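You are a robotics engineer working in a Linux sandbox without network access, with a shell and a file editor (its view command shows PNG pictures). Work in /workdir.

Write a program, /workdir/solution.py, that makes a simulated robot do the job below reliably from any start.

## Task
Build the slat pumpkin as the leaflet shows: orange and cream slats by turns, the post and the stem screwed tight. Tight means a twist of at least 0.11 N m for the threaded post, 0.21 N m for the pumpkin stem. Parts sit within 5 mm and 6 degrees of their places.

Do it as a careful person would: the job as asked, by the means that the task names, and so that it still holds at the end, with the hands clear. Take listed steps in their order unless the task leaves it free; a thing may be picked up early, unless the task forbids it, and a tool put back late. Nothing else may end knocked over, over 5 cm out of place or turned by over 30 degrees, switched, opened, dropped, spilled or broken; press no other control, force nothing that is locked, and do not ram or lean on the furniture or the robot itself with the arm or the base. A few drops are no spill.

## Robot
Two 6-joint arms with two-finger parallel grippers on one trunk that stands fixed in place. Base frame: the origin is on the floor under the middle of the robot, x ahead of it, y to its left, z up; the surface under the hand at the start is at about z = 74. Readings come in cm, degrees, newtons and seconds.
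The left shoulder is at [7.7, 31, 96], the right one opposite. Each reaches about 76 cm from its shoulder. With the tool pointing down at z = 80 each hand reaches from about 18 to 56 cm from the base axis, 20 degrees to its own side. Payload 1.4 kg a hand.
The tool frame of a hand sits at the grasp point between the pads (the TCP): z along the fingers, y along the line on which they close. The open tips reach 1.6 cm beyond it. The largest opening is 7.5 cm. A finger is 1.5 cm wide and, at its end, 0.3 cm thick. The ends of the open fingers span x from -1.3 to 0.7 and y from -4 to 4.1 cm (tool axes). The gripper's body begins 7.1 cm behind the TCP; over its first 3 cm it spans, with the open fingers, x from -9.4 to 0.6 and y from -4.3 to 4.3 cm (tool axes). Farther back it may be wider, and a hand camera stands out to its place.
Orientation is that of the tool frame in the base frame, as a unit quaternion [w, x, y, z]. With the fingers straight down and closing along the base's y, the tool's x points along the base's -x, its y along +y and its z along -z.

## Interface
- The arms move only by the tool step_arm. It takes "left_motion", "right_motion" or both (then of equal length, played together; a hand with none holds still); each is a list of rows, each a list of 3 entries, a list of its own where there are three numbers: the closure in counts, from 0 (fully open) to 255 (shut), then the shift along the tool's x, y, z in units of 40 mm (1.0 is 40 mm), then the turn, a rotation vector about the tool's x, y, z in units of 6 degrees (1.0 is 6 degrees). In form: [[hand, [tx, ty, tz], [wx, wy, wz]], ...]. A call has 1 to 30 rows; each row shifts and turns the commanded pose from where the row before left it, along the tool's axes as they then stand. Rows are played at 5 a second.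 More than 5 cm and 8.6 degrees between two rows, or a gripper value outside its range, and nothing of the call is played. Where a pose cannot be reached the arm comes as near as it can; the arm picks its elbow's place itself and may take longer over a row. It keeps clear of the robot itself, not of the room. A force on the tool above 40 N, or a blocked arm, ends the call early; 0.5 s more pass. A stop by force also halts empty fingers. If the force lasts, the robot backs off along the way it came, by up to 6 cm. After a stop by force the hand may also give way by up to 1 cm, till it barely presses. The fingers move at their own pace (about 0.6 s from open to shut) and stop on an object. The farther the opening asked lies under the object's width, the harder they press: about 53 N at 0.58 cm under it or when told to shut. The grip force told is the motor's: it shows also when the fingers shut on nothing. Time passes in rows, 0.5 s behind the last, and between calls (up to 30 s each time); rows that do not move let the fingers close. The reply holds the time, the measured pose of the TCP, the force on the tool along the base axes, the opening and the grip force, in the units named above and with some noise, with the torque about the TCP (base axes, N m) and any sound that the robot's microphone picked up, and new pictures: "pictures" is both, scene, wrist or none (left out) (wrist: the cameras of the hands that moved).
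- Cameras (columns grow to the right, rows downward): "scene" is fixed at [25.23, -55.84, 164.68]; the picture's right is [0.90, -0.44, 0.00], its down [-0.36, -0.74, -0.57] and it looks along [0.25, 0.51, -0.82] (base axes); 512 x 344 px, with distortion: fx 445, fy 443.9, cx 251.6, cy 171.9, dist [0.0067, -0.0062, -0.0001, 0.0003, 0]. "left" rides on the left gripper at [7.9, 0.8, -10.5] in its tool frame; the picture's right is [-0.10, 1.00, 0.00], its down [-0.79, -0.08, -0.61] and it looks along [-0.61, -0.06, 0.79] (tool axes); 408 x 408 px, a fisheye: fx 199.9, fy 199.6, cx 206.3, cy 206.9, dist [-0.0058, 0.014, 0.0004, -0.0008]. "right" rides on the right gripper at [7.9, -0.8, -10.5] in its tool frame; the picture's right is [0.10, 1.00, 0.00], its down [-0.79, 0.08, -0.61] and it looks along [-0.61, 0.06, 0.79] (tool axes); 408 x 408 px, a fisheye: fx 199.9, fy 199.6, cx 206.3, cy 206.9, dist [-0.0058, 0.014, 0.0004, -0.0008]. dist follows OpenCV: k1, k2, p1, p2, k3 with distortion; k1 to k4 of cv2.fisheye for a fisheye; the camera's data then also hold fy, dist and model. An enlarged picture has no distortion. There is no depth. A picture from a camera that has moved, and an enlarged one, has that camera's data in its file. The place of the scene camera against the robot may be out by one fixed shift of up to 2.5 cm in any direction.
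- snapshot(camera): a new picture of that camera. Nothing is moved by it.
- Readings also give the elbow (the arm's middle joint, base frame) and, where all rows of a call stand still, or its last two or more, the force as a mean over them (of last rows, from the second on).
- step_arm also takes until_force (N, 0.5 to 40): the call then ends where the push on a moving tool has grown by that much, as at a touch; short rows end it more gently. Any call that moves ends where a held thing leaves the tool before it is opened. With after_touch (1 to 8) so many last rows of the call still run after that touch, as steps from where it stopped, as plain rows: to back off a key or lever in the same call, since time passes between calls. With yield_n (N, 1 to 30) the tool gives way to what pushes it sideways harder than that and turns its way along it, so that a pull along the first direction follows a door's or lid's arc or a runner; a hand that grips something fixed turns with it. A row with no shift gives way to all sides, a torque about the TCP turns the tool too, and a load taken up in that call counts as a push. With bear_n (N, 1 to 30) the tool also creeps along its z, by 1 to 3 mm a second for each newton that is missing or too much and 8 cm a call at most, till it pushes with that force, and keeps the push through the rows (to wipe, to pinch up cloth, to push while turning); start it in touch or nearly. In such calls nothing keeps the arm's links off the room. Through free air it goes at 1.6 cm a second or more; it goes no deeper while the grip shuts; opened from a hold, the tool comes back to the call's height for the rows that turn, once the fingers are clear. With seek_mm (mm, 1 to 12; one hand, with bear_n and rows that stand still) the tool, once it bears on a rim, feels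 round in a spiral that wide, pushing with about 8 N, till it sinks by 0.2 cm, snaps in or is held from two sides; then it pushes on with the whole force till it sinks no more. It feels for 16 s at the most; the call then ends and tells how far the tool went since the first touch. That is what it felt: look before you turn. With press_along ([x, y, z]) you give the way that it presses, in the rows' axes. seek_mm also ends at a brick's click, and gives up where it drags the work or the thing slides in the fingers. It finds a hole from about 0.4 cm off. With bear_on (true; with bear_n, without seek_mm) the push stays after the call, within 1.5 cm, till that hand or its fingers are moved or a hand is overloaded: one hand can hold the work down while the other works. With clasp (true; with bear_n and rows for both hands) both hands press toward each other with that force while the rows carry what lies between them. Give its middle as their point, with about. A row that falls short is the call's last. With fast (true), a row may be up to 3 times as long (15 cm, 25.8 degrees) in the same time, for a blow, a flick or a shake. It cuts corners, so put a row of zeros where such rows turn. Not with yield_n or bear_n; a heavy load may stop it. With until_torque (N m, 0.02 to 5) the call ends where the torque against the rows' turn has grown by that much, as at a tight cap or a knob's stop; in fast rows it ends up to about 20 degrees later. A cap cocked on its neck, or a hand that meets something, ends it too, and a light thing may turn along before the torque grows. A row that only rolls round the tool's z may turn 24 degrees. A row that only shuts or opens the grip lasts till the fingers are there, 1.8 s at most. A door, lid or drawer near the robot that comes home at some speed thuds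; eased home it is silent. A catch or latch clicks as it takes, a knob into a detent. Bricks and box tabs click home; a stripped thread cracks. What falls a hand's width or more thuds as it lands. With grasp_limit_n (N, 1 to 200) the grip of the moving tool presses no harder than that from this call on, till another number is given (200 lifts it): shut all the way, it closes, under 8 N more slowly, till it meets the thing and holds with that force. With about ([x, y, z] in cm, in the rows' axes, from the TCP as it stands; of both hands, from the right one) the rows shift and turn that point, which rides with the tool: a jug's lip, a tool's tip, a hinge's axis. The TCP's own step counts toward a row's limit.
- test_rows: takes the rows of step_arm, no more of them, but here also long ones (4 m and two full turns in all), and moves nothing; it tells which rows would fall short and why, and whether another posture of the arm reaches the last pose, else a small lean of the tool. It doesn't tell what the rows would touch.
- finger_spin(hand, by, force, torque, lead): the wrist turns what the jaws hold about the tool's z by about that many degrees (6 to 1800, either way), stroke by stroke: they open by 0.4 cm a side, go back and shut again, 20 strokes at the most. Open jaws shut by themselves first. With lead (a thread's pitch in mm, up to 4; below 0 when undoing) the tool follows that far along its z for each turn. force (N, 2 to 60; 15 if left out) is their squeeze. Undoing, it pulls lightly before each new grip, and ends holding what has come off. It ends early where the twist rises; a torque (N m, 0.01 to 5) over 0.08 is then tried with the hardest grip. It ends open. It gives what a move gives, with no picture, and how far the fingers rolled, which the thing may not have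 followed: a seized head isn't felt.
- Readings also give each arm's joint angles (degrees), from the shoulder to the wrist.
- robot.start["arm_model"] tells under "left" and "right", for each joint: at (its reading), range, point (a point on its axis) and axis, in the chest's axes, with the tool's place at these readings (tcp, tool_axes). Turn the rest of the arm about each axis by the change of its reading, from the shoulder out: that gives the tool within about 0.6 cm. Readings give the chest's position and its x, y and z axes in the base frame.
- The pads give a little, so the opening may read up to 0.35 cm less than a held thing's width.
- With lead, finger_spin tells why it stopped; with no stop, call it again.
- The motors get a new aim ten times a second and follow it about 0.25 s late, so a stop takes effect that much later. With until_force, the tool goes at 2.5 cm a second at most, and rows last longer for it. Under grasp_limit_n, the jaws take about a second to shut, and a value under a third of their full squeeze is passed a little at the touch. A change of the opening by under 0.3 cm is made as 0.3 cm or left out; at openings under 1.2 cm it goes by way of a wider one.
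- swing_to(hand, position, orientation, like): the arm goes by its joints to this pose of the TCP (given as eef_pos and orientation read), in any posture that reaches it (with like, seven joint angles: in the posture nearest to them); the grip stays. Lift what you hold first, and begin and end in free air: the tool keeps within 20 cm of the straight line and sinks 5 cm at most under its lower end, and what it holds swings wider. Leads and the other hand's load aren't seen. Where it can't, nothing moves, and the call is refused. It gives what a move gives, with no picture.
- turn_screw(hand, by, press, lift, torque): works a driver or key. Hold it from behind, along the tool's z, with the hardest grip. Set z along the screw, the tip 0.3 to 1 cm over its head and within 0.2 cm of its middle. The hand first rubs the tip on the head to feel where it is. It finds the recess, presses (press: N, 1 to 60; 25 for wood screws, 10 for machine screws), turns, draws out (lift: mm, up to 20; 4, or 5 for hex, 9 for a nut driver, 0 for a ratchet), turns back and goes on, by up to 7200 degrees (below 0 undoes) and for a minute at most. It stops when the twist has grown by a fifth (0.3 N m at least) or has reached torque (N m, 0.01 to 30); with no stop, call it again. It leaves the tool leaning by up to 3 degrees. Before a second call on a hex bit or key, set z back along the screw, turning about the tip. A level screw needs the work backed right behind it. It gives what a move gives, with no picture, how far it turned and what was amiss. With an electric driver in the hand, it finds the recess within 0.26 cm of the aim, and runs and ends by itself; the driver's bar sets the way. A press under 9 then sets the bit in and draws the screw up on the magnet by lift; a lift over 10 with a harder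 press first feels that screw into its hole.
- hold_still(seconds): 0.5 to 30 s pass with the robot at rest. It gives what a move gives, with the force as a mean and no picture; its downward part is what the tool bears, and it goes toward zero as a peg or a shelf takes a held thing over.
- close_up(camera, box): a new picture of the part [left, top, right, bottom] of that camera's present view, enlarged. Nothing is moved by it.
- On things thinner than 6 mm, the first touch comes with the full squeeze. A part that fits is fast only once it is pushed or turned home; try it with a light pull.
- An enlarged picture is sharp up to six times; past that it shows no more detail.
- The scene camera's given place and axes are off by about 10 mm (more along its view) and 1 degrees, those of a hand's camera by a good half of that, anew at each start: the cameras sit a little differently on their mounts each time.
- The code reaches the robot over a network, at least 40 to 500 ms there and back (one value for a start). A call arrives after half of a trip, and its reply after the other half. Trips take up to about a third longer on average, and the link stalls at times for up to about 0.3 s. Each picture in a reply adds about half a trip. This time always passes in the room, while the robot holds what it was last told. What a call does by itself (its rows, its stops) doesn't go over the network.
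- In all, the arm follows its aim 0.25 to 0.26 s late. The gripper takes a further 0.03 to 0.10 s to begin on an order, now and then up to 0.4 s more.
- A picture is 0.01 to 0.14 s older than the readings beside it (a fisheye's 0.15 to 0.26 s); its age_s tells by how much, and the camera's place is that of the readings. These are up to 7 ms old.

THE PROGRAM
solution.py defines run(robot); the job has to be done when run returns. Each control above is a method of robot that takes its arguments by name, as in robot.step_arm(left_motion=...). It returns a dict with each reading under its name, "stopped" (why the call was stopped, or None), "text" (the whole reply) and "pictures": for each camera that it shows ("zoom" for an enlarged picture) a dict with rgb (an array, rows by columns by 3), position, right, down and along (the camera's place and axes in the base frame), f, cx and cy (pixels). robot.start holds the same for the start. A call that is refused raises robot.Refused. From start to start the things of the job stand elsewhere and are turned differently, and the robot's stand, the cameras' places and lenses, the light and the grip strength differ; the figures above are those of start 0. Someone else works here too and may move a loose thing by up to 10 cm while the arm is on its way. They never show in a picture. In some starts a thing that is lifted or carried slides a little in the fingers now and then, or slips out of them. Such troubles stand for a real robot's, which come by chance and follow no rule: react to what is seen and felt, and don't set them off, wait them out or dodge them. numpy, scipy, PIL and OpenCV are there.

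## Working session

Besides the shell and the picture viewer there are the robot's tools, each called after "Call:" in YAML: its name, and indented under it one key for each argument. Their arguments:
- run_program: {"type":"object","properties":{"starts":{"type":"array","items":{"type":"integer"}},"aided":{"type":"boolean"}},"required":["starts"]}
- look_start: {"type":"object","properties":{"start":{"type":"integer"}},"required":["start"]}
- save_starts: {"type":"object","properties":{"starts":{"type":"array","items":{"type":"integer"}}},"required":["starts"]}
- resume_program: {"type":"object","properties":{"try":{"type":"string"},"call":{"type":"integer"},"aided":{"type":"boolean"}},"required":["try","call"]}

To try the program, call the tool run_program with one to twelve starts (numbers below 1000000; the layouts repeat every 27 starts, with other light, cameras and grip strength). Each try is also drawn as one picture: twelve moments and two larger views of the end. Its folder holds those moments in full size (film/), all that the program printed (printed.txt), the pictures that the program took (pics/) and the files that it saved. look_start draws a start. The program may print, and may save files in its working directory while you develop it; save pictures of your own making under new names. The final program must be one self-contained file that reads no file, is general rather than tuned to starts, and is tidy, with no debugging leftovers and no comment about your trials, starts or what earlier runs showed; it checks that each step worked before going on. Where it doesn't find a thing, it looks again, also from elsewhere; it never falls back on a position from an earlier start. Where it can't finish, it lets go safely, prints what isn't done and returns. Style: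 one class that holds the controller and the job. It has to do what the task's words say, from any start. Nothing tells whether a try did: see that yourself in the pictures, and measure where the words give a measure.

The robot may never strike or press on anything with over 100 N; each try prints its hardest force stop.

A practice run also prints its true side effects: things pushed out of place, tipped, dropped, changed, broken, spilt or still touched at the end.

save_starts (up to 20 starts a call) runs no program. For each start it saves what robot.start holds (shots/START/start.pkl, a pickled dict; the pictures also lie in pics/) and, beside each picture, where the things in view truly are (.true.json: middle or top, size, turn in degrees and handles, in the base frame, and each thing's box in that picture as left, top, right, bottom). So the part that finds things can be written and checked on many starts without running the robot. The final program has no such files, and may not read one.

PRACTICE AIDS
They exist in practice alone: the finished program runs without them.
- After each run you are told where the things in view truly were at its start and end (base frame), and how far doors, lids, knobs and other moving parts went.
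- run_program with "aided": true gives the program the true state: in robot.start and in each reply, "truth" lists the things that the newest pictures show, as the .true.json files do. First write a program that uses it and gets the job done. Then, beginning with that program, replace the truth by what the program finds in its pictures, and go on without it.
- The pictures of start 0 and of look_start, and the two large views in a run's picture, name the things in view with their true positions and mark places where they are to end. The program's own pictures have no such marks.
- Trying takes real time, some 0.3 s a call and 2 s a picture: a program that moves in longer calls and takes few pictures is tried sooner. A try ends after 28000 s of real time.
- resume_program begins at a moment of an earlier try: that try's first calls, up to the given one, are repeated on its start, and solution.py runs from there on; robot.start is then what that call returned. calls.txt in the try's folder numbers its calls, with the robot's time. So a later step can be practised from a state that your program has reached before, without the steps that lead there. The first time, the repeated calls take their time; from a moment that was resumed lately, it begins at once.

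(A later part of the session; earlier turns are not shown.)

```bash
cd /workdir/dev; cat c_disc.py
```

```text
    # ---- Step 1: the disc ----

    def ready_hands(self):
        """Parks both hands, after a look at their fingers against the bare table."""
        for arm in (self.left, self.right):
            for x, y, yaw in ((25, 25, -50), (28, 22, -20), (26, 18, -70)):
                self.travel(arm, tool_pose([x, y * arm.side, 88], yaw * arm.side, 0))
                if self.sight_fingers(arm):
                    break
        self.calibrate()

    def find_disc(self):
        """Searches the table for the disc and measures its place. Gives the hand that is nearer to it."""
        for x, y, yaw in ((49, -1, 0), (49, 1, 0), (36, 10, 0), (36, -10, 0), (60, 8, -20), (60, -8, 20)):
            arm, middle = self.left if y > 0 else self.right, np.array([x, y, DISC_TOP])
            self.travel(arm, self.viewing_pose(arm, middle, yaw, 15, 103))
            score, pose = find_slots(self.close_up(arm, circle(middle, 21), 0), middle, 15, step=0.16)
            if score < 0.15 or pose[0, 3] > TABLE_END - DISC_RADIUS:
                continue
            self.disc_moved(pose)
            arm = self.left if pose[1, 3] > 0 else self.right
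            for pitch, height, doubt in ((25, 99, 6), (30, 90, 3)):
                place = self.disc[:3, 3]
                self.travel(arm, self.viewing_pose(arm, place, self.facing(arm, place), pitch, height))
                if self.sight_disc(arm, doubt) is None:
                    break
                self.calibrate()
            else:
                return arm
        raise RuntimeError('the disc was not found')

    def drag_disc(self, arm):
        """Takes the disc by its stud and slides it to the work spot. Gives whether it got hold of it."""
        stud, yaw = self.disc[:3, 3] + 0.2 * UP, self.facing(arm, self.disc[:3, 3])

        def grip(pitch, up=0.0):
            end = stud + 0.25 * outward(yaw) + up * UP
            return tool_pose(end - tool_pose([0, 0, 0], yaw, pitch)[:3, :3] @ FINGER_END * 1, yaw, pitch)

        pitch = self.least_pitch(arm, lambda pitch: grip(pitch, 4), range(16, 56, 2))
        if pitch is None:
            raise RuntimeError('the disc is out of reach')
        arm.closure = closure_for(3.2)
        self.glide(arm, grip(pitch, 5), rest=0)
        self.land(arm, grip(pitch, 2), grip(pitch), pace=0.5)
        gripped = 0.35 < self.set_fingers(arm, 0) < 1.2
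        if gripped:
            hand, start = self.hand(arm), self.disc[:3, 3]
            straight = np.clip(start[0] - 42, 0, 6)
            self.glide(arm, shifted(hand, [-straight, 0, 0]), shifted(hand, WORK_SPOT - start), pace=1.0, rest=3)
            self.disc_moved(shifted(self.disc, gap(hand, self.hand(arm))[:3] * [1, 1, 0]))
        self.set_fingers(arm, 3.2)
        self.lift(arm, 4)
        arm.closure = closure_for(7.5)
        return gripped

    def sight_disc_all_round(self, arm):
        """Sights the disc from postures like those in which the hand will work. Gives whether it is there."""
        facing = self.facing(arm, WORK_SPOT)
        views = ((-45, 20, 97), (0, 30, 88), (-50, 10, 90), (-100, 12, 93), (10, 5, 87), (60, 15, 89), (100, 12, 92))
        for index, (swerve, pitch, height) in enumerate(views):
            pose = self.viewing_pose(arm, self.disc[:3, 3], facing + swerve * arm.side, pitch, height)
            if index:
                self.swing(arm, self.within_reach(arm, pose), rest=2, pace=3.5)
                self.sight_disc(arm, 2.0)
                continue
            self.travel(arm, pose)
            if self.sight_disc(arm, 6.0) is None:
                return False
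            self.calibrate()
        return length(self.disc[:3, 3] - WORK_SPOT) < 2.5

    def place_disc(self):
        """Slides the disc to the work spot and calibrates both arms on it."""
        self.ready_hands()
        for _ in range(5):
            arm = self.find_disc()
            other = self.left if arm is self.right else self.right
            if self.drag_disc(arm) and self.sight_disc_all_round(arm) and self.sight_disc_all_round(other):
                self.calibrate()
                return
        raise RuntimeError('the disc did not come to the work spot')

    # ---- Keeping track of the work: the disc with all that is on it ----

    def slot_pose(self, slot, disc=None):
        """The pose of a slat that sits in this slot."""
        return (self.disc if disc is None else disc) @ upright([0, 0, 0], 36 * slot)

    def sight_slots(self, view, doubt, yaw_doubt):
        """Measures the disc's pose by its empty slots and its rim. None if it is not near its last place."""
        for slot in self.filled:
            cover(view, carry(self.slot_pose(slot), SLAT_EDGES[:, 0]))
        if self.post_set:
            cover(view, carry(self.disc, POST_EDGES[:, 0]))
        slots = slot_edges([slot for slot in range(10) if slot not in self.filled])
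        edges = np.vstack([slots, DISC_EDGES])
        poses = poses_about(self.disc, doubt, doubt, yaw_doubt)
        guess = poses[outline_scores(view, edges, poses, 0.12).argmax()]
        guess = fit_outline(view, edges, guess, [1, 1, 0.2, 0.4, 0.4, 5], (0.25, 0.15))[0]
        pose, share, _ = fit_outline(view, slots, guess, [0.3, 0.3, 0.1, 0.3, 0.3, 1], (0.15, 0.1), dark=True)
        if share < 0.5:
            return None
        self.disc = upright([*pose[:2, 3], DISC_TOP], heading(pose[:3, 0]))
        return pose

    def sight_top(self, view, doubt, yaw_doubt):
        """Measures the disc's pose by the top of the pumpkin. None if it is not near its last place."""
        edges = np.vstack([moved_edges(CAP_SEAT, CAP_EDGES), cut(STUD_EDGES, CAP_TOP)] if self.cap_set
                          else [SHOULDER_EDGES, STUD_EDGES])
        poses = poses_about(self.disc, doubt, doubt, yaw_doubt)
        guess = poses[outline_scores(view, edges, poses, 0.12).argmax()]
        pose, share, _ = fit_outline(view, edges, guess, [0.5, 0.5, 0.2, 0.4, 0.4, 3], (0.25, 0.15, 0.1),
                                     pivot=(0, 0, POST_LENGTH))
        if share < 0.4:
            return None
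        self.disc = upright([*carry(pose, [0, 0, POST_LENGTH])[:2], DISC_TOP], heading(pose[:3, 0]))
        return pose

    def sight_work(self, view, doubt, yaw_doubt=9):
        """Measures the disc's pose by what shows best at this stage."""
        pose = (self.sight_top if len(self.filled) == 10 else self.sight_slots)(view, doubt, yaw_doubt)
        if pose is None:
            raise LookupError('the disc is not where it was')
        return pose

    def work_points(self):
        """Points round what shows the disc's pose best at this stage."""
        if len(self.filled) == 10:
            return circle(self.disc[:3, 3] + 12.5 * UP, 7.5)
        return circle(self.disc[:3, 3], DISC_RADIUS + 1)

    def free_hand(self):
        """The empty hand that suits the work's place best."""
        return min((arm for arm in (self.left, self.right) if arm.load is None),
                   key=lambda arm: -arm.side * self.disc[1, 3] - 3 * (arm is self.busy))

    def search_work(self, view):
        """Searches a picture for the work, far round its last place and at any turn."""
        edges = np.vstack([DISC_EDGES, POST_EDGES if self.post_set else slot_edges(range(10)),
                           in_slots(cut(SLAT_EDGES, 8.0)[::2], self.filled)])
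        poses = poses_about(self.disc, 11, 11, 15, step=0.5, yaw_step=5)
        guess = poses[outline_scores(view, edges, poses, 0.25).argmax()]
        edges = np.vstack([edges, slot_edges([slot for slot in range(10) if slot not in self.filled])])
        poses = poses_about(guess, 0.5, 0.5, 180, step=0.25)
        turns = np.abs(wrap(heading(poses[:, :3, 0].T) - heading(self.disc[:3, 0])))
        self.disc = poses[(outline_scores(view, edges, poses, 0.13) - 0.0004 * turns).argmax()]
        self.sight_work(view, 1.0, 90 if self.cap_set else 9)

    def find_work(self):
        """Looks for the work from above, and if need be from two more sides."""
        arm, last = self.free_hand(), self.disc
        for swerve in (0, 50, -50):
            middle = carry(last, [0, 0, 6])
            self.travel(arm, self.viewing_pose(arm, middle, self.facing(arm, middle) + swerve, 10, 104))
            try:
                self.search_work(self.close_up(arm, np.vstack([circle(middle + z * UP, 18) for z in (-6, 6)]), 0))
                self.sight_work(self.close_up(arm, self.work_points(), 4), 1.0)
                return
            except LookupError:
                self.disc = last
        raise RuntimeError('the disc was not found again')

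    def move_work(self, arm, yaw):
        """Lifts the work by the post's stud and sets it down at the work spot, turned toward this yaw."""
        spin = np.clip(wrap(yaw - heading(self.disc[:3, 0])), -80, 80)
        facing = self.facing(arm, self.disc[:3, 3]) - spin / 2

        def grip(up=0.0):
            stud = carry(self.disc, [0, 0, POST_LENGTH + 1.3])
            lean = self.within_reach(arm, tool_pose(stud + 3 * UP, facing, 6))[:3, :3]
            return frame(stud + up * UP, lean) @ frame([0, 0, -0.7])

        arm.closure = closure_for(3.2)
        self.travel(arm, grip(4))
        self.sight_work(self.close_up(arm, self.work_points(), 2), 1.6)
        self.land(arm, grip(2.3), grip(), pace=0.5)
        if 0.4 < self.set_fingers(arm, 0) < 1.1:
            hand, goal = self.hand(arm), upright(WORK_SPOT, heading(self.disc[:3, 0]) + spin)
            down = goal @ inverse(self.disc) @ hand
            self.glide(arm, shifted(hand, 2.5 * UP), shifted(down, 2.5 * UP), pace=0.8, rest=2)
            self.glide(arm, down, start=shifted(down, 2.5 * UP), pace=0.3)
            self.disc = goal
        self.release(arm, 3.2)
        self.glide(arm, shifted(self.hand(arm), 4 * UP), pace=1.0, rest=2)
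        self.sight_work(self.close_up(arm, self.work_points(), 6), 2.4, 15)

    def arrange_work(self, yaw, slack=3.0):
        """Sees to it that the work stands near the work spot and is turned to about this yaw."""
        for _ in range(6):
            turned_right = not self.post_set or abs(wrap(yaw - heading(self.disc[:3, 0]))) < 12
            if self.cap_set or turned_right and length(self.disc[:3, 3] - WORK_SPOT) < slack:
                return
            arm = self.free_hand()
            try:
                if self.post_set:
                    self.move_work(arm, yaw)
                else:
                    self.drag_disc(arm)
                    self.find_work()
            except LookupError:
                self.find_work()
        raise RuntimeError('the disc could not be brought to the work spot')

    def persist(self, action, *arguments):
        """Does the action. Where the work is not at its place, fetches it back and begins the action anew."""
        for _ in range(4):
            try:
                return action(*arguments)
            except LookupError:
                yaw = heading(self.disc[:3, 0])
                self.lift(self.busy, 3)
                self.find_work()
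                self.arrange_work(yaw)
        raise RuntimeError('the disc cannot be kept in sight')
```

```bash
cd /workdir/dev; cat d_parts.py
```

```text
    # ---- Fetching the loose parts ----

    def sight_part(self, arm, part, pose, doubt):
        """Measures a standing part near this pose, from where the hand is. None if it is not there."""
        corners = carry(pose, part.shown[::5, 0])
        view = self.close_up(arm, np.vstack([corners + doubt * outward(yaw) for yaw in range(0, 360, 90)]), 4)
        return locate(view, part, pose[:3, 3], doubt)

    def find(self, part, places):
        """Searches the table round these places, and confirms what it finds by a nearer look."""
        for x, y in places:
            arm, middle = self.left if y > 0 else self.right, np.array([x, y, TABLE + part.grip / 2])
            self.travel(arm, self.viewing_pose(arm, middle, self.facing(arm, middle), 25, 103))
            view = self.close_up(arm, np.vstack([circle(middle + z * UP, 17) for z in (-3, 6)]), 0)
            pose = locate(view, part, middle, 14)
            if pose is not None:
                pose = self.sight_part(arm, part, pose, 2.0)
            if pose is not None:
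                return pose
        raise RuntimeError(f'the {part.name} was not found')

    def plan_grip(self, part, pose, steepest):
        """The hand, yaw and pitch that suit a standing part best, or None."""
        place, plans = carry(pose, [0, 0, part.grip + 2]), []
        for arm in (self.left, self.right):
            for swerve in range(-80, 81, 5) if part is CAP else [0]:
                yaw = self.facing(arm, place) + swerve
                askew = abs(wrap(yaw - heading(pose[:3, 0]), 180)) if part is CAP else 0
                pitches = range(16, steepest + 1, 2) if askew <= 26 else []
                pitch = self.least_pitch(arm, lambda pitch: tool_pose(place, yaw, pitch), pitches)
                if pitch is not None:
                    plans.append((pitch + 0.3 * askew + 0.05 * abs(swerve), arm, yaw, pitch))
        return min(plans, key=lambda plan: plan[0])[1:] if plans else None

    def grip_part(self, part, pose, arm, yaw, pitch):
        """Shuts the fingers on a standing part and lifts it. Gives whether they hold it."""
        def grip(up=0.0):
            return tool_pose(carry(pose, [0, 0, part.grip + up]), yaw, pitch)

        arm.closure = closure_for(7.5)
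        self.travel(arm, shifted(grip(5.5), -3 * outward(yaw)))
        pose = self.sight_part(arm, part, pose, 2.0)
        if pose is None:
            return False
        arm.closure = closure_for(part.opening)
        self.glide(arm, grip(4.8), pace=1.2, rest=0)
        self.land(arm, grip(2.5), grip(), pace=0.6)
        if abs(self.set_fingers(arm, 0) - part.width) < 0.45:
            held = inverse(self.hand(arm)) @ upright(pose[:3, 3], heading(pose[:3, 0]) if part is CAP else yaw)
            self.lift(arm, 3.5, pace=0.7)
            if self.holds(arm):
                arm.load, arm.held = part.edges, shifted(held, [0, -carry(held, [0, 0, part.grip])[1], 0])
                return True
        self.set_fingers(arm, part.opening)
        self.lift(arm, 5)
        return False

    def pull_cap(self, pose):
        """Hooks the shut fingers over the cap's far rim, clear of its leaves, and draws it nearer."""
        arm = self.left if pose[1, 3] > 0 else self.right
        yaw = self.facing(arm, pose[:3, 3])
        leaves = wrap(heading(pose[:3, 0]) - yaw, 180)
        way = outward(yaw - np.copysign(max(0, 52 - abs(leaves)), leaves))

        def hook(pitch, up, drawn=0.0):
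            end = carry(pose, [0, 0, CAP_HEIGHT + up]) + (CAP_RADIUS + 1.1 - drawn) * way
            return tool_pose(end - tool_pose([0, 0, 0], yaw, pitch)[:3, :3] @ FINGER_END, yaw, pitch)

        pitch = self.least_pitch(arm, lambda pitch: hook(pitch, 1.5), range(20, 56, 2))
        if pitch is None:
            raise RuntimeError('the cap is out of reach')
        arm.closure = closure_for(7.5)
        self.travel(arm, hook(pitch, 5, 6))
        pose = self.sight_part(arm, CAP, pose, 2.0)
        if pose is not None:
            arm.closure = closure_for(0.6)
            self.land(arm, hook(pitch, 1.5), hook(pitch, -0.9))
            self.glide(arm, hook(pitch, -0.9, 6), start=hook(pitch, -0.9), pace=0.5)
            self.glide(arm, hook(pitch, 4, 5), pace=1.0, rest=0)
            arm.closure = closure_for(7.5)

    def fetch(self, part, places):
        """Finds a part and lifts it. Gives the hand that holds it."""
        for _ in range(9):
            pose = self.find(part, places)
            places = [pose[:2, 3], *places]
            plan = self.plan_grip(part, pose, 40 if part is CAP else 56)
            if plan is None and part is CAP:
                self.pull_cap(pose)
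            elif plan is None:
                raise RuntimeError(f'the {part.name} is out of reach')
            elif self.grip_part(part, pose, *plan):
                return plan[0]
        raise RuntimeError(f'the {part.name} could not be picked up')

    # ---- Steps 2, 5 and 6: the parts that go on a stud ----

    def sight_mating(self, arm, part):
        """Measures the held part and the free stud in one picture.

        Gives the place of the part's foot when it just touches the stud.
        """
        if not self.holds(arm):
            raise RuntimeError(f'the {part.name} slipped out')
        view = self.close_up(arm, np.vstack([self.work_points(), carry(self.carried(arm), part.edges[:, 0])]), 6)
        arm.held = track_held(view, self.hand(arm), part.in_hand, arm.held, part.twists)
        cover(view, carry(self.carried(arm), part.edges[:, 0]))
        return carry(self.sight_work(view, 1.6), [0, 0, (STUD_TIP if self.post_set else LOWER_STUD) - part.mouth])

    def set_on_stud(self, arm, part, yaw):
        """Pecks at the free stud with the held part till it is seen to have sunk onto it."""
        tip = carry(self.disc, [0, 0, STUD_TIP if self.post_set else LOWER_STUD])
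        self.travel(arm, self.holding(arm, tip + 3.5 * UP, yaw))
        tip = self.sight_mating(arm, part) + part.mouth * UP
        self.glide(arm, self.holding(arm, tip + 1.2 * UP, yaw), rest=2)
        self.reckon_aim(arm, 0.5)
        seat, bias = self.sight_mating(arm, part), np.zeros(3)
        for ahead, aside in 3 * PECKS:
            aimed = seat + ahead * outward(yaw) + aside * outward(yaw + 90)
            self.peck(arm, self.holding(arm, aimed + bias, yaw), 1.3, 0.8)
            bias += 0.6 * (aimed - self.carried(arm)[:3, 3]) * [1, 1, 0]
            seat = self.sight_mating(arm, part)
            foot = self.carried(arm)[:3, 3]
            miss, ray = foot - seat, foot - self.camera(arm)[:3, 3]
            if miss[2] < -0.37 and length(miss[:2]) < 0.45:
                return
            if abs(miss[2]) < 0.3:
                seat += 0.7 * ray * miss[2] / ray[2]    # the two touch: a gap between them is an error in depth
            if miss[2] < -0.2:
                self.lift(arm, 0.6 - miss[2], pace=0.5)
        raise RuntimeError(f'the {part.name} did not go onto its stud')

    def start_thread(self, arm, part):
        """Sets the held part on its stud and turns it on far enough to stand by itself."""
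        facing = self.facing(arm, self.disc[:3, 3])
        self.set_on_stud(arm, part, facing + 55)
        foot = self.carried(arm)[:3, 3] - 0.5 * UP
        self.glide(arm, *[self.holding(arm, foot, facing + yaw) for yaw in range(50, -66, -5)])
        self.release(arm, part.opening)
        self.lift(arm, 5.5)

    def twist(self, arm, height, press):
        """Takes the part on the disc's axis at this height and gives it half a turn, pressing it down.

        The disc is kept at the work spot meanwhile. Gives the twists felt on the way, in N m.
        """
        place = carry(self.disc, [0, 0, height])
        start = self.facing(arm, place) + 90
        self.glide(arm, tool_pose(place, start - 90, 0), tool_pose(place, start - 12, 0), rest=0)
        self.land(arm, tool_pose(place, start - 8, 0), tool_pose(place, start, 0))
        self.set_fingers(arm, 0)
        if not self.holds(arm):
            raise RuntimeError('the fingers found nothing to turn')
        held = inverse(self.hand(arm)) @ upright(place, start)
        pull = (WORK_SPOT - place) * [1, 1, 0]
        pull /= max(1.0, length(pull))
        poses = [upright(place - press * UP + pull * share, start - 180 * share) @ inverse(held)
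                 for share in np.linspace(0, 1, 4)]
        self.glide(arm, poses[0])
        twists = []
        for here, there in zip(poses, poses[1:]):
            self.glide(arm, there, start=here)
            twists.append(self.reading[arm.name + '_moment'][2])
        self.disc = upright([*carry(self.hand(arm) @ held, [0, 0, 0])[:2], DISC_TOP], heading(self.disc[:3, 0]))
        return twists

    def screw_tight(self, arm, part, height, wanted):
        """Turns the part on, stroke by stroke, till it takes the disc along with this twist."""
        def over(up):
            return tool_pose(carry(self.disc, [0, 0, height + up]), self.facing(arm, self.disc[:3, 3]) - 30, 0)

        def sight():
            view = self.close_up(arm, self.work_points(), 2)
            if part is STEM:
                cover(view, carry(self.disc, STEM_EDGES[:, 0] + CAP_TOP * UP))
            self.sight_work(view, 1.2, 90 if part is STEM else 18)

        opening, press = part.width + 2.0, 0.6
        arm.closure = closure_for(opening)
        if length(gap(self.hand(arm), over(0))[:2]) > 5:
            self.travel(arm, over(5.5))
        self.glide(arm, over(5.5), rest=2)
        sight()
        self.glide(arm, over(3), over(0), pace=0.8, rest=0)
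        for _ in range(18):
            twists = self.twist(arm, height, press)
            self.release(arm, opening)
            sight()
            if min(twists[-2:]) > wanted:
                self.lift(arm, 5)
                return
            if twists[-1] > 0.13:
                press = min(press + 1.0, 3.6)
        raise RuntimeError(f'the {part.name} did not get tight')

    def fit_post(self):
        """Step 2: takes the post out past the slats and screws it onto the disc's stud."""
        self.survey_racks()
        x, y = min((slat.pose[:2, 3] for slat in self.racked if slat.arm is self.left), key=lambda place: place[1])
        arm = self.fetch(POST, [(62, y + 3), (62, y - 10), (66, y + 14)])
        hand, foot = self.hand(arm), self.carried(arm)[:3, 3]
        way = [foot[:2], (min(foot[0], x + 14), y - 6), (x - 3, y - 8)]
        self.glide(arm, *[shifted(hand, [*place, 81.5] - foot) for place in way], rest=0)
        self.persist(self.start_thread, arm, POST)
        self.post_set = True
        self.persist(self.screw_tight, arm, POST, 12.6, 0.2)

    def set_cap(self, arm):
        """Lowers the held cap over the stud and the slats' horns, with its leaves in line with two slats."""
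        def in_line(yaw):
            return yaw + wrap(heading(self.disc[:3, 0]) + looking(inverse(arm.held)) - yaw, 36)

        yaw = in_line(self.facing(arm, self.disc[:3, 3]))
        self.set_on_stud(arm, CAP, yaw)
        seated = self.holding(arm, [*self.carried(arm)[:2, 3], DISC_TOP + CAP_SEAT[2, 3] - 1.0], in_line(yaw))
        self.glide(arm, seated, pace=0.3)
        self.disc, self.cap_set = upright(self.disc[:3, 3], heading((seated @ arm.held)[:3, 0])), True
        self.release(arm, 6.8)
        self.lift(arm, 4.5)

    def check_cap(self, arm):
        top = carry(self.disc, [0, 0, CAP_TOP])
        self.travel(arm, self.viewing_pose(arm, top, self.facing(arm, top), 20, 99))
        if self.sight_work(self.close_up(arm, self.work_points(), 4), 1.4)[2, 3] > DISC_TOP + 0.45:
            raise RuntimeError('the cap does not sit')

    def fit_cap(self):
        """Step 5: sets the leaf cap on."""
        self.arrange_work(heading(self.disc[:3, 0]), 2.0)
        arm = self.fetch(CAP, [(62, -22), (62, -3), (56, -36), (62, 16), (46, -20), (46, 2)])
        self.persist(self.set_cap, arm)
        self.persist(self.check_cap, arm)

    def fit_stem(self):
        """Step 6: screws the stem onto the post."""
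        arm = self.fetch(STEM, [(61, 9), (62, -8), (62, 26), (46, 8), (62, -26), (46, -12)])
        self.persist(self.start_thread, arm, STEM)
        self.persist(self.screw_tight, arm, STEM, CAP_TOP + 3.7, 0.33)
```

```bash
cd /workdir/dev; cat e_slats.py; cat f_job.py; cat z_dev.py; cat e23.py
```

```text
    # ---- Steps 3 and 4: the slats ----

    def survey_rack(self, arm):
        """Finds the five slats in the rack on this hand's side."""
        for y, height in ((24, 101), (17, 99), (31, 103)):
            middle = np.array([48.0, y * arm.side, RACK_TOP])
            self.travel(arm, self.within_reach(arm, self.viewing_pose(arm, middle + [2, 0, 5], 0, 25, height)))
            view = self.close_up(arm, [middle + [x, y, z] for x in (-6, 10) for y in (-17, 17) for z in (0, 13)], 0)
            poses = poses_about(upright(middle), 9, 20.5, step=RACK_PITCH / 16)
            scores = outline_scores(view, SLAT_EDGES, poses, 0.13).reshape(-1, 161)
            rows = sum(scores[:, 16 * k:16 * k + 97] for k in range(5)) / 5
            row, column = np.unravel_index(rows.argmax(), rows.shape)
            found = poses.reshape(-1, 161, 4, 4)[row, column:column + 65:16]
            if rows.max() > 0.35 and scores[row, column:column + 65:16].min() > 0.2:
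                return [SimpleNamespace(arm=arm, pose=pose, redness=slat_redness(view, pose)) for pose in found]
        raise RuntimeError(f'the {arm.name} rack of slats was not found')

    def survey_racks(self):
        """Finds all ten slats; the five redder ones are the orange ones."""
        self.racked = self.survey_rack(self.right) + self.survey_rack(self.left)
        for rank, slat in enumerate(sorted(self.racked, key=lambda slat: slat.redness)):
            slat.colour = 'cream' if rank < 5 else 'orange'

    def pick_slat(self, slat):
        """Lifts a slat out of its rack. Gives whether the fingers hold it."""
        arm, planned = slat.arm, inverse(tool_pose(SLAT_GRIP, 0, SLAT_PITCH))
        arm.closure = closure_for(2.8)
        self.travel(arm, shifted(slat.pose @ inverse(planned), [-2, 0, 8]))
        view = self.close_up(arm, carry(slat.pose, SLAT_EDGES[:, 0]), 20)
        poses = poses_about(slat.pose, 1.2, 1.6)
        scores = outline_scores(view, SLAT_EDGES, poses, 0.1, even=True) - 0.1 * abs(poses[:, 0, 3] - slat.pose[0, 3])
        pose, share, _ = fit_outline(view, SLAT_EDGES, poses[scores.argmax()], [0.2, 0.5, 0.15, 0.5, 0.3, 2],
                                     pivot=(5, 0, 0))
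        if share < 0.4:
            return False
        grip = pose @ inverse(planned)
        self.glide(arm, shifted(grip, 5.5 * UP), rest=0)
        self.land(arm, shifted(grip, 2.5 * UP), grip, pace=0.7)
        self.set_fingers(arm, 0)
        held = inverse(self.hand(arm)) @ pose
        held = frame(held[:3, 3] * [1, 0, 1], turn(gap(planned, held)[3:] * [0, 1, 0]) @ planned[:3, :3])
        lifted = shifted(self.hand(arm), 3 * UP)
        self.glide(arm, lifted, pace=0.7, rest=0)
        if not self.holds(arm):
            self.set_fingers(arm, 2.8)
            return False
        arm.load, arm.held = SLAT_EDGES, held
        self.glide(arm, shifted(lifted, [-9, 0, CLEAR + 11.5 - lifted[2, 3]]), pace=2.5, rest=0)
        return True

    def sight_held_slat(self, arm):
        """Measures how the slat has slid and turned in the fingers."""
        if not self.holds(arm):
            raise RuntimeError('a slat slipped out')
        view = self.close_up(arm, carry(self.carried(arm), SLAT_EDGES[:, 0]), 18)
        view.hidden[:] = 0      # the edges that count lie in front of the fingers
        arm.held = track_held(view, self.hand(arm), HELD_SLAT_EDGES, arm.held, spread=[0.15, 0.15, 0.2, 0.6, 1, 0.2])

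    @staticmethod
    def slat_over(seat, held, out, aside, up, lean=10.0, tilt=0.0):
        """The tool's pose that has the tab's outer end so far from where it enters the slot."""
        corner = frame([TAB_CORNER[0] + out, aside, up], turn([tilt, lean, 0]))
        return seat @ corner @ frame(-TAB_CORNER) @ inverse(held)

    def insert_slat(self, arm, seat, side):
        """Sets the tab's lowest corner down beside the slot, slides it in and presses the slat home.

        Gives whether the slat has gone down by the depth of its tab.
        """
        tip = carry(arm.held, TAB_CORNER)

        def at(out, aside, up, lean=10.0, tilt=6.0):
            return self.slat_over(seat, arm.held, out, side * aside, up, lean, -side * tilt)

        def tip_now():
            return (carry(inverse(seat) @ self.hand(arm), tip) - [TAB_CORNER[0], 0, 0]) * [1, side, 1]

        def lead(out, aside, down):
            return self.push_lead(arm, tip, seat[:3, :3] @ [out, side * aside, -down])

        wanted = np.array([-0.17, -0.2, 0.0])
        aimed = wanted.copy()
        self.land(arm, at(*wanted[:2], 1.5), at(*wanted[:2], 0.45))
        aimed += (wanted + 0.45 * UP - tip_now()) * [0.8, 0.8, 0]
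        for _ in range(4):
            self.peck(arm, at(*aimed), 1.2, 0.4)
            landed = tip_now()
            if (np.abs(landed - wanted) < [0.15, 0.15, 0.25]).all() or landed[2] < -0.3 and abs(landed[1]) < 0.15:
                break
            aimed += 0.9 * (wanted - landed) * [1, 1, 0] + max(0, landed[2] - 0.1) * UP
            wanted[2] = aimed[2]
        resting = arm.aim.copy()
        for force in np.arange(1.2, 4.1, 0.55):
            self.ease(arm, resting + lead(0.3 * force, force, 0.5), 2)
            slid, sunk = tip_now()[1] - 0.16 * force, landed[2] - tip_now()[2]
            if slid > (1.8 if sunk > 0.35 else 1.2):
                return False
            if slid > max(-0.05, landed[1] + 0.1) or sunk > 0.2:
                break
        out, level = tip_now()[0], max(landed[2], wanted[2] - 0.15)
        self.ease(arm, resting + lead(1.8, 0.8, 2.0), 3)
        self.glide(arm, at(out, slid, level - 0.2, 9, 0), start=at(out, slid, level), lead=lead(1.3, 0.4, 2))
        self.glide(arm, at(0, slid, level - 0.5, 3, 0), at(0, slid, level - 1.3, 0, 0), pace=0.25,
                   start=at(out, slid, level - 0.2, 9, 0), lead=lead(0.7, 0, 2.5))
        self.ease(arm, arm.aim + lead(-0.7, 0, 1.5), 2)
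        return tip_now()[2] < level - 0.85

    def set_slat(self, arm, slot):
        """Carries the held slat to its slot and seats it there."""
        def beside(up):
            seat = self.slot_pose(slot)
            eye = carry(inverse(seat) @ self.slat_over(seat, arm.held, 0, 0, up), CAMERA_PLACE)
            return self.slat_over(seat, arm.held, max(3.0, POST_RADIUS - eye[0]), 0, up)

        def sight(points, doubt):
            view = self.close_up(arm, points, 3)
            cover(view, carry(self.carried(arm), SLAT_EDGES[:, 0]))
            return self.sight_work(view, doubt)

        side = 1 if wrap(heading(self.slot_pose(slot)[:3, 0]) - self.facing(arm, self.disc[:3, 3])) > 0 else -1
        for attempt in range(9):
            self.travel(arm, self.within_reach(arm, beside(CLEAR - DISC_TOP)))
            self.sight_held_slat(arm)
            seen = sight(circle(self.disc[:3, 3], DISC_RADIUS + 2), 2.0)
            self.glide(arm, beside(1.5), pace=2.0, rest=2)
            try:
                seen = sight(carry(self.slot_pose(slot), [[x, y, 0] for x in (0, 9) for y in (-5, 5)]), 1.6)
            except LookupError:
                if attempt == 0:
                    continue
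            if self.insert_slat(arm, self.slot_pose(slot, seen), side if attempt % 3 < 2 else -side):
                self.release(arm, 1.9)
                self.lift(arm, 4.5)
                return
            self.ease(arm, arm.motors, 2)
            self.lift(arm, DISC_TOP + 1.4 - carry(self.carried(arm), TAB_CORNER)[2], pace=0.6)
        raise RuntimeError('a slat did not go into its slot')

    def check_slat(self, arm, slot):
        """Looks down on the slat just set, to see that it stands in its slot."""
        for swerve in (0, 20):
            self.travel(arm, self.within_reach(arm, self.slot_pose(slot) @ tool_pose([8.5, 0, 25], swerve, 10)))
            view = self.close_up(arm, np.vstack([circle(self.disc[:3, 3] + z * UP, 10) for z in (0, 12)]), 2)
            fingers = view.hidden.copy()
            seat = self.slot_pose(slot, self.sight_work(view, 3.0))
            view.hidden = fingers
            if outline_scores(view, SLAT_EDGES, poses_about(seat, 0.4, 0.4), 0.13).max() > 0.4:
                return
        raise RuntimeError('a slat does not stand in its slot')

    def fit_slats(self, colour):
        """Sets the five slats of this colour into every other slot.

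        One slot points straight ahead. Each hand fills slots that point away from its own side.
        """
        slats = sorted((slat for slat in self.racked if slat.colour == colour),
                       key=lambda slat: (slat.arm is self.right, abs(slat.pose[1, 3])))
        first = min((slot for slot in range(10) if slot not in self.filled),
                    key=lambda slot: abs(wrap(heading(self.slot_pose(slot)[:3, 0]) + 144)))
        for index, slat in sorted(enumerate(slats), key=lambda job: job[1].arm is not self.busy):
            arm, slot = slat.arm, (first + 2 * index) % 10
            self.arrange_work(arm.side * min(arm.side * (72 * index - 144), 36) - 36 * slot)
            if not any(self.pick_slat(slat) for _ in range(3)):
                raise RuntimeError(f'one of the {colour} slats could not be picked up')
            self.persist(self.set_slat, arm, slot)
            self.filled.add(slot)
            self.persist(self.check_slat, arm, slot)

    # ---- The whole job ----

    def let_go(self, arm):
        """Sets down whatever the hand holds, beside the pumpkin, and parks the hand."""
        if arm.load is not None and self.holds(arm):
            self.lift(arm, 3)
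            spot = tool_pose([34, 24 * arm.side, TABLE], 0, np.degrees(np.arccos(-self.hand(arm)[2, 2])))
            self.travel(arm, shifted(spot, (self.hang(arm, spot) + 2) * UP))
            self.lift(arm, -2.3, pace=0.4)
        if arm is self.busy:
            self.release(arm, min(7.5, self.width(arm) + 1.5))
            self.lift(arm, 5)
            self.park(arm)

    def steps(self):
        return [('the disc', self.place_disc), ('the post', self.fit_post),
                ('the orange slats', lambda: self.fit_slats('orange')),
                ('the cream slats', lambda: self.fit_slats('cream')),
                ('the leaf cap', self.fit_cap), ('the stem', self.fit_stem)]

    def build(self):
        steps = self.steps()
        try:
            while steps:
                steps[0][1]()
                steps.pop(0)
            print('The pumpkin is built.')
        except (RuntimeError, self.robot.Refused) as trouble:
            print(f'Stopped: {trouble}. Not done: {", ".join(name for name, _ in steps)}.')
        for arm in sorted((self.left, self.right), key=lambda arm: arm is not self.busy):
            self.let_go(arm)


import sys, pickle, os, traceback, time
np.set_printoptions(precision=2, suppress=True, linewidth=170)
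class Dev(PumpkinBuilder):
    def __init__(self, robot, state=None):
        self.log=[]; self.truth={}; self.out=open('out.txt','w',buffering=1); self.ncall=0
        if state:
            if isinstance(state,tuple): self.__dict__.update(pickle.loads(pickle.load(open(f'/workdir/runs/{state[0]}/states.pkl','rb'))[state[1]]))
            else: self.__dict__.update(pickle.load(open(state,'rb')))
            self.robot=robot
            if 'left_eef_pos' in robot.start: self.reading=robot.start
        else: super().__init__(robot)
        for k,v in dict(watch=None).items(): self.__dict__.setdefault(k,v)
        self.filled=set(self.filled)
        for a in (self.left,self.right): a.lens.rgb=np.zeros((408,408,0)); a.__dict__.setdefault('load',None); a.__dict__.setdefault('held',None)
        self.states={}
        self.note_truth(robot.start)
    def say(self,*a): print('[%d %.0f]'%(self.ncall,self.reading['time']),*a,file=self.out)
    def note_truth(self,r):
        if r.get('truth'):
            self.things=r['truth']
            for t in r['truth']: self.truth[t['name']]=t
    def call(self, control, **kw):
        r=super().call(control,**kw); self.ncall+=1; self.note_truth(r)
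        e={k:v for k,v in r.items() if k!='pictures'}
        pics={c:dict(p,rgb=cv2.imencode('.png',p['rgb'])[1].tobytes()) for c,p in (r.get('pictures') or {}).items()}
        self.log.append(dict(n=self.ncall,control=control,kw=kw,reply=e,pics=pics,disc=self.disc,
            arms={a.name:dict(motors=a.motors.copy(),aim=a.aim.copy(),way=a.way.copy(),hand=self.hand(a),camera=self.camera(a),mount=a.mount) for a in (self.left,self.right)}))
        for l in r['text'].split('\n'):
            k=l.split(':')[0]
            if not (k=='time' or k.startswith(('left_','right_','chest')) or 'joints allow' in l or 'cx and cy of its own' in l or l.startswith('truth') or not l.strip()): self.say('   >',l[:300])
        if control!='step_arm': self.keep()
        return r
    def play(self,*a,**k):
        r=super().play(*a,**k); self.keep()
        if self.watch:
            arm=a[0]; seat,held,pt,ref=self.watch; S=inverse(seat)@self.hand(arm)@held; tip=carry(held,pt)
            A=np.array([self.push_lead(arm,tip,seat[:3,k]) for k in range(3)]).T
            F=np.linalg.lstsq(A/FRICTION[:,None],(arm.aim-arm.motors)/FRICTION,rcond=None)[0]
            self.say('   .',carry(S,pt)-ref,turn_vector(S).round(1),'F',F.round(1))
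        return r
    def insert_slat(self,arm,seat,side):
        self.watch=(seat,arm.held,TAB_CORNER,[4.85,0,0]); r=super().insert_slat(arm,seat,side); self.watch=None
        self.say('INSERT',side,r); return r
    def sight_held_slat(self,arm):
        held=arm.held; super().sight_held_slat(arm); h=arm.held; D=inverse(held)@h; P=self.carried(arm); C=np.array([5.22,0,5.75]); tr=''
        ts=[t for t in getattr(self,'things',[]) if 'slat' in t['name']]
        if ts: t=min(ts,key=lambda t:length(np.array(t['centre'])-carry(P,C))); tr=('T',carry(inverse(P),t['centre'])-C,t['tilt'],round(np.degrees(np.arccos(P[2,2]))))
        self.say('held',h is not held,'tab',carry(D,TAB_CORNER)-TAB_CORNER,turn_vector(D)[1].round(1),*tr); self.log[-1]['fit2']=(HELD_SLAT_EDGES,P); self.log[-1]['held0']=held; self.keep()
    def sight_slots(self,view,*a):
        p=super().sight_slots(view,*a); self.log[-1]['fit']=('slots',p); self.log[-1]['hidden']=np.packbits(view.hidden)
        self.say('disc',None if p is None else (p[:3,3],turn_vector(p))); return p
    def sight_top(self,view,*a):
        p=super().sight_top(view,*a); self.log[-1]['fit']=(moved_edges(CAP_SEAT,CAP_EDGES) if self.cap_set else np.vstack([SHOULDER_EDGES,STUD_EDGES]),p); self.log[-1]['hidden']=np.packbits(view.hidden)
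        self.say('top',None if p is None else (carry(p,[0,0,STUD_TIP]),turn_vector(p))); return p
    def sight_part(self,arm,part,pose,doubt):
        p=super().sight_part(arm,part,pose,doubt); self.log[-1]['fit']=(part.shown,p); self.say('part',part.name,None if p is None else (p[:3,3],turn_vector(p))); return p
    def twist(self,arm,place,press):
        t=super().twist(arm,place,press); self.say('twist',press,np.array(t),self.disc[:2,3],'z',self.hand(arm)[2,3].round(2),self.width(arm)); return t
    def set_on_stud(self,arm,part,yaw):
        self.pk=True; super().set_on_stud(arm,part,yaw); self.pk=None; self.say('ONSTUD',part.name)
    def peck(self,arm,pose,rise,sink):
        super().peck(arm,pose,rise,sink)
        if getattr(self,'pk',None): self.say('peck',self.carried(arm)[:3,3],'aimed',(pose@arm.held)[:3,3])
    def sight_mating(self,arm,part):
        held=arm.held
        try: seat=super().sight_mating(arm,part)
        finally:
            P=self.carried(arm); D=inverse(held)@arm.held; self.say('held',part.name,arm.held is not held,D[:3,3],turn_vector(D)); self.log[-1]['fit2']=(part.in_hand,P); self.log[-1]['held0']=held
        tr=''
        t=[v for k,v in self.truth.items() if part.name in k]; q=self.truth.get('slotted disc')
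        if t and q: tr=('T',np.array(t[0]['centre'][:2])-q['centre'][:2],t[0]['tilt'],t[0]['foot_top_z'][0])
        self.say('mate miss',P[:3,3]-seat,'mid',(carry(P,[0,0,part.edges[:,0,2].max()/2])-seat)[:2],'lean',np.degrees(P[:2,2]),*tr); return seat
    def grip_part(self,part,pose,arm,yaw,pitch):
        h=super().grip_part(part,pose,arm,yaw,pitch); self.say('GRIP',part.name,arm.name,round(yaw),pitch,self.width(arm),h and carry(arm.held,[0,0,part.grip])); return h
    def drag_disc(self,arm):
        r=super().drag_disc(arm); self.say('DRAG',r,self.disc[:3,3]); return r
    def pull_cap(self,pose):
        self.say('PULL',pose[:3,3]); super().pull_cap(pose)
    def find_work(self):
        self.say('FINDWORK',self.disc[:3,3]); super().find_work(); self.say('FOUND',self.disc[:3,3])
    def move_work(self,arm,yaw):
        self.say('MOVE',arm.name,self.disc[:2,3],round(heading(self.disc[:3,0])),'to',round(wrap(yaw))); super().move_work(arm,yaw); self.say('MOVED',self.disc[:2,3],round(heading(self.disc[:3,0])))
    def sight_disc(self,arm,doubt):
        p=super().sight_disc(arm,doubt); self.log[-1]['fit']=('slots',p); self.say('sd',arm.name,None if p is None else p[:3,3]); return p
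    def pick_slat(self,slat):
        h=super().pick_slat(slat); self.say('PICKED',slat.arm.name,slat.colour,round(slat.redness,2),slat.pose[:3,3],self.width(slat.arm),h and carry(slat.arm.held,SLAT_GRIP)); return h
    def set_slat(self,arm,slot):
        self.say('SLOT',slot,arm.name,round(heading(self.slot_pose(slot)[:3,0]))); self.keep(); super().set_slat(arm,slot)
    def light(self):
        d={k:v for k,v in self.__dict__.items() if k not in('robot','log','out','states')}
        d['reading']={k:v for k,v in self.reading.items() if k!='pictures'}
        return pickle.dumps(d)
    def keep(self): self.states[self.ncall]=self.light()
    def show(self,arm,tag=''):
        H=self.hand(arm); r=self.reading; n=arm.name
        self.say(tag,n,'p',H[:3,3],'q-aim',arm.motors-arm.aim,'F',r[n+'_force'],'M',r[n+'_moment'],'w',r[n+'_width'],r[n+'_finger_force'])
    def tell(self,*names,cam='scene'):
        self.call('snapshot',camera=cam)
        for t in self.things:
            if any(n in t['name'] for n in names): self.say('   T',t['name'],t['centre'],t['yaw'],t['tilt'],t['foot_top_z'],{k:v for k,v in t.items() if k not in('name','centre','yaw','tilt','foot_top_z','size','box')})
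    def checkpoint(self,tag):
        self.keep(); open(f'state_{tag}.pkl','wb').write(self.light()); self.say('CHECKPOINT',tag,'call',self.ncall)
    def finish(self): pickle.dump(self.log,open('log.pkl','wb')); pickle.dump(self.states,open('states.pkl','wb'))
def devrun(robot,f,state=None):
    d=Dev(robot,state)
    try: f(d)
    except Exception: d.say(traceback.format_exc()); print('EXC',traceback.format_exc()[-300:])
    finally: d.finish()
def job(d,first=0):
    for name,step in d.steps()[first:]:
        d.say('STEP',name); d.keep(); step()
        if d.robot.start.get('truth'): d.tell('disc','post')
    d.let_go(d.busy); print('done')
def run(robot): devrun(robot,job)
```

```bash
cd /workdir/dev; cat o.sh off.py t46.py t47.py t62.py t63.py t40.py; ls /workdir/runs | tail -20
```

```text
#!/bin/bash
cat /workdir/runs/$1*/out.txt | grep -v 'taken\|True$' | sed 's/\] \[/][/g; s/  */ /g; s/\[ /[/g; s/ \]/]/g; s/array//g; s/np.float64//g' | cut -c1-${2:-200}
import sys,glob,pickle
from sol import *
from PIL import Image
np.set_printoptions(precision=2, suppress=True, linewidth=170)
def rundir(r): return (glob.glob(f'/workdir/runs/{r}') or glob.glob(f'/workdir/runs/{r}*'))[0]
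def state(r,tag):
    b=PumpkinBuilder.__new__(PumpkinBuilder); b.__dict__.update(pickle.load(open(f'{rundir(r)}/state_{tag}.pkl','rb'))); return b
def log(r): return pickle.load(open(f'{rundir(r)}/log.pkl','rb'))
def pic(e):
    c,p=list(e['pics'].items())[0]; p=dict(p,rgb=cv2.imdecode(np.frombuffer(p['rgb'],np.uint8),1)); cam=e['kw'].get('camera',c)
    return make_view(p,e['arms'][cam]['camera'] if cam!='scene' else None)
def mont(ims,out='/workdir/m1.png',cols=4,labels=None,scale=1):
    sys.path.insert(0,'/workdir'); from mont import mont as m
    m([np.clip(i,0,255).astype(np.uint8) for i in ims],out,cols,scale,[str(l) for l in labels] if labels is not None else None)
def sheet(r,ns=None,out='/workdir/m1.png',cols=4,scale=1):
    L=[e for e in log(r) if e['pics'] and (ns is None or e['n'] in ns)]
    mont([pic(e).rgb for e in L],out,cols,[e['n'] for e in L],scale)
def draw(im,view,pts,col=(0,255,0),k=1):
    for u in project(view,pts): cv2.circle(im,(int(round((u[0]+.5)*k-.5)),int(round((u[1]+.5)*k-.5))),0 if k==1 else 1,col,-1)
    return im
def overlay(view,edges,pose,col=(0,255,0),im=None):
    im=np.clip(view.rgb,0,255).astype(np.uint8).copy() if im is None else im
    o=edges[on_outline(edges,carry(inverse(pose),view.pose[:3,3]))]; px=project(view,carry(pose,o[:,0])); px=px[in_sight(view,px)]
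    for u in px: cv2.circle(im,(int(round(u[0])),int(round(u[1]))),1,col,-1)
    return im
def fits(r,ns=None,cols=5,scale=0.7,gain=1.0,out='/workdir/m1.png'):
    ims=[];lab=[]
    for e in log(r):
        if not e['pics'] or e['control']!='close_up' or (ns is not None and e['n'] not in ns): continue
        v=pic(e); im=np.clip(v.rgb*gain,0,255).astype(np.uint8)
        if 'hidden' in e:
            v.hidden=np.unpackbits(e['hidden'])[:v.hidden.size].reshape(v.hidden.shape)
            cv2.drawContours(im,cv2.findContours(v.hidden,cv2.RETR_LIST,cv2.CHAIN_APPROX_NONE)[0],-1,(0,120,255),1)
        if 'fit' in e and e['fit'][1] is not None:
            k,p=e['fit']; E={'slat':SLAT_EDGES,'slots':np.vstack([slot_edges(range(10)),DISC_EDGES])}[k] if isinstance(k,str) else k
            overlay(v,E,p,im=im)
        if 'fit2' in e: v.hidden[:]=0; overlay(v,*e['fit2'],col=(0,255,255),im=im)
        ims.append(im); lab.append(e['n'])
    mont(ims,out,cols,lab,scale)
def at(r,n):
    b=PumpkinBuilder.__new__(PumpkinBuilder); b.__dict__.update(pickle.loads(pickle.load(open(rundir(r)+'/states.pkl','rb'))[n])); return b
# table of insertions
from off import *
import sys,re
for r in sys.argv[1:]:
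    L={e['n']:e for e in log(r)}; rows=[]
    def disc(n):
        t=[t for t in L[n]['reply'].get('truth') or [] if 'disc' in t['name']]
        return np.array(t[0]['centre'][:2]) if t else np.array([np.nan]*2)
    for l in open(rundir(r)+'/out.txt'):
        n=int(l.split()[0][1:]) if l[0]=='[' else 0
        if 'SLOT' in l: slot=l.split()[3:5]
        if '] held' in l and 'tab' in l: hd=float(re.findall(r'-?\d+\.\d*',l.split('tab')[1])[0])
        if '   . ' in l: rows.append((n,[float(x) for x in re.findall(r'-?\d+\.\d*',l.split('   . ')[1])]))
        if 'INSERT' in l:
            side=int(l.split()[3]); ok=l.split()[4]
            P=np.array([x[1] for x in rows]); P[:,1]*=side; ns=[x[0] for x in rows]
            up=[i for i in range(2,len(P)) if P[i,2]>0.7 and P[i,4]>7]
            k=up[-1]+1; full=abs(P[-1,4])<5; j=len(P)-5 if full else len(P)-1
            print(r[:3]+r[9:],n,slot[0],slot[1][0],'%2d'%side,'h%5.2f'%hd,'pecks',len(up),'land',P[k,:3],'steps',j-k,P[j,:3],'end',P[-1,:3],'disc %.1f'%length(disc(ns[-1])-disc(ns[0])),'' if ok=='True' else 'FAIL')
            rows=[]
from off import *
import sys
b=at(sys.argv[1],230); held=inverse(tool_pose(SLAT_GRIP,0,SLAT_PITCH))
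jobs=[(b.left,-144,'a'),(b.left,-72,'b'),(b.left,0,'c'),(b.right,144,'A'),(b.right,72,'B'),(b.right,0,'C')]
for dyaw in (-14,14):
    print('yaw',dyaw)
    for x in range(34,23,-2):
        row=''
        for y in range(8,-9,-2):
            bad=''
            for arm,h,c in jobs:
                seat=upright([x,y,DISC_TOP],h+dyaw); side=1 if wrap(h+dyaw-b.facing(arm,seat[:3,3]))>0 else -1
                P=[b.slat_over(seat,held,0,0,1.5,10,-6*side),b.slat_over(seat,held,0,0,-1.3,0,0),b.slat_over(seat,held,0,0,0,9,0)]
                if any(b.motors_for(arm,p,2.0) is None for p in P): bad+=c
            for arm in (b.left,b.right):
                if any(b.motors_for(arm,tool_pose([x,y,94.3],b.facing(arm,np.array([x,y,0]))+s,0),2.0) is None for s in (-90,0,90)): bad+='*'
            row+='%7s'%(bad or '.')
        print('%3d'%x,row)
from off import *
import time
for r in ('031_start6','031_start1','031_start12'):
    b=at(r,230)
    for arm in (b.left,b.right):
        bad=[]
        for x in (42,50,59):
            for y in (0,6,12):
                stud=np.array([x,y*arm.side,DISC_TOP+0.2]); yaw=b.facing(arm,stud)
                g=lambda pitch,up=0,st=stud: tool_pose(st+0.25*outward(yaw)+up*UP-tool_pose([0,0,0],yaw,pitch)[:3,:3]@FINGER_END,yaw,pitch)
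                p=b.least_pitch(arm,lambda p:g(p,4),range(16,56,2))
                if b.motors_for(arm,g(p,0,WORK_SPOT),2) is None or b.motors_for(arm,g(p,4,WORK_SPOT),2) is None: bad.append((x,y,p))
        views = ((-45, 20, 97), (0, 30, 88), (-50, 10, 90), (-100, 12, 93), (10, 5, 87), (60, 15, 89), (100, 12, 92)); lean=[]
        for s,p,h in views:
            P=b.viewing_pose(arm,WORK_SPOT,b.facing(arm,WORK_SPOT)+s*arm.side,p,h)
            try: lean.append(round(length(gap(P,b.within_reach(arm,P))[3:])))
            except RuntimeError: lean.append(None)
        print(r,arm.name,'drag bad',bad,'views',lean)
r='031_start1'; L={e['n']:e for e in log(r)}; rng=np.random.default_rng(1)
for l in list(open(rundir(r)+'/out.txt')):
    if '] INSERT' in l and 'True' in l:
        n0=int(l.split()[0][1:]); n=[k for k in L if k>n0 and L[k]['control']=='close_up'][0]; b=at(r,n); v=pic(L[n]); b.filled=set(b.filled); arm=b.busy
        if len(b.filled) not in (1,3,5,8,10): continue
        for side in (1,-1): cover(v,carry(b.hand(arm),[[x,side*(b.width(arm)/2+y),z] for x,y,z in FINGER_HULL]))
        d0=b.disc; b.disc=upright(d0[:3,3]+[*rng.uniform(-7,7,2),0],heading(d0[:3,0])+rng.uniform(-25,25)); t=time.time()
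        try: b.search_work(v); print(len(b.filled),gap(d0,b.disc)[[0,1,5]],round(time.time()-t))
        except LookupError: print(len(b.filled),'lost',gap(d0,b.disc)[[0,1,5]])
from off import *
import sys
ims=[];lab=[]
for a in sys.argv[1:]:
    r,ns=a.split(':'); L={e['n']:e for e in log(r)}
    for n in map(int,ns.split(',')):
        e=L[n]; v=pic(e); im=np.clip(v.rgb*1.15,0,255).astype(np.uint8)
        if 'fit' in e and e['fit'][1] is not None:
            k,p=e['fit']; overlay(v,np.vstack([slot_edges(range(10)),DISC_EDGES]) if isinstance(k,str) else k,p,im=im)
        if 'fit2' in e:
            E,P=e['fit2']; hand=e['arms'][e['kw']['camera']]['hand']
            if 'held0' in e: overlay(v,E,hand@e['held0'],(255,0,0),im)
            overlay(v,E,P,(0,255,255),im)
        ims.append(im); lab.append(f'{r[4:]} {n}')
mont(ims,cols=3,labels=lab)
from off import *
import sys
r=sys.argv[1]; a,b=int(sys.argv[2]),int(sys.argv[3]); n=sys.argv[4]; names=sys.argv[5:] or ['post','disc']
for e in log(r):
    if a<=e['n']<=b and 'time' in e['reply']:
        R=e['reply']; H=e['arms'][n]['hand']
        t=' '.join(f"{x['name'][-4:]} {x['centre']} y{x['yaw']} t{x['tilt']} {x['foot_top_z'][0]}" for x in R.get('truth') or [] if any(k in x['name'] for k in names))
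        print(e['n'],len(e['kw'].get(n+'_motion',[])),H[:3,3],'yaw',round(heading(H[:3,2]-H[:3,0])),'p',round(np.degrees(np.arccos(-H[2,2]))),'w',R[n+'_width'],'F',R[n+'_force'],'Mz',R[n+'_moment'][2],R['stopped'] or '',t)
029_start0
029_start1
029_start13
029_start21
030_start2
030_start5
030_start8
031_start1
031_start12
031_start16
031_start19
031_start3
031_start6
032_start16
033_start12
033_start16
033_start17
033_start26
033_start3
033_start6
```

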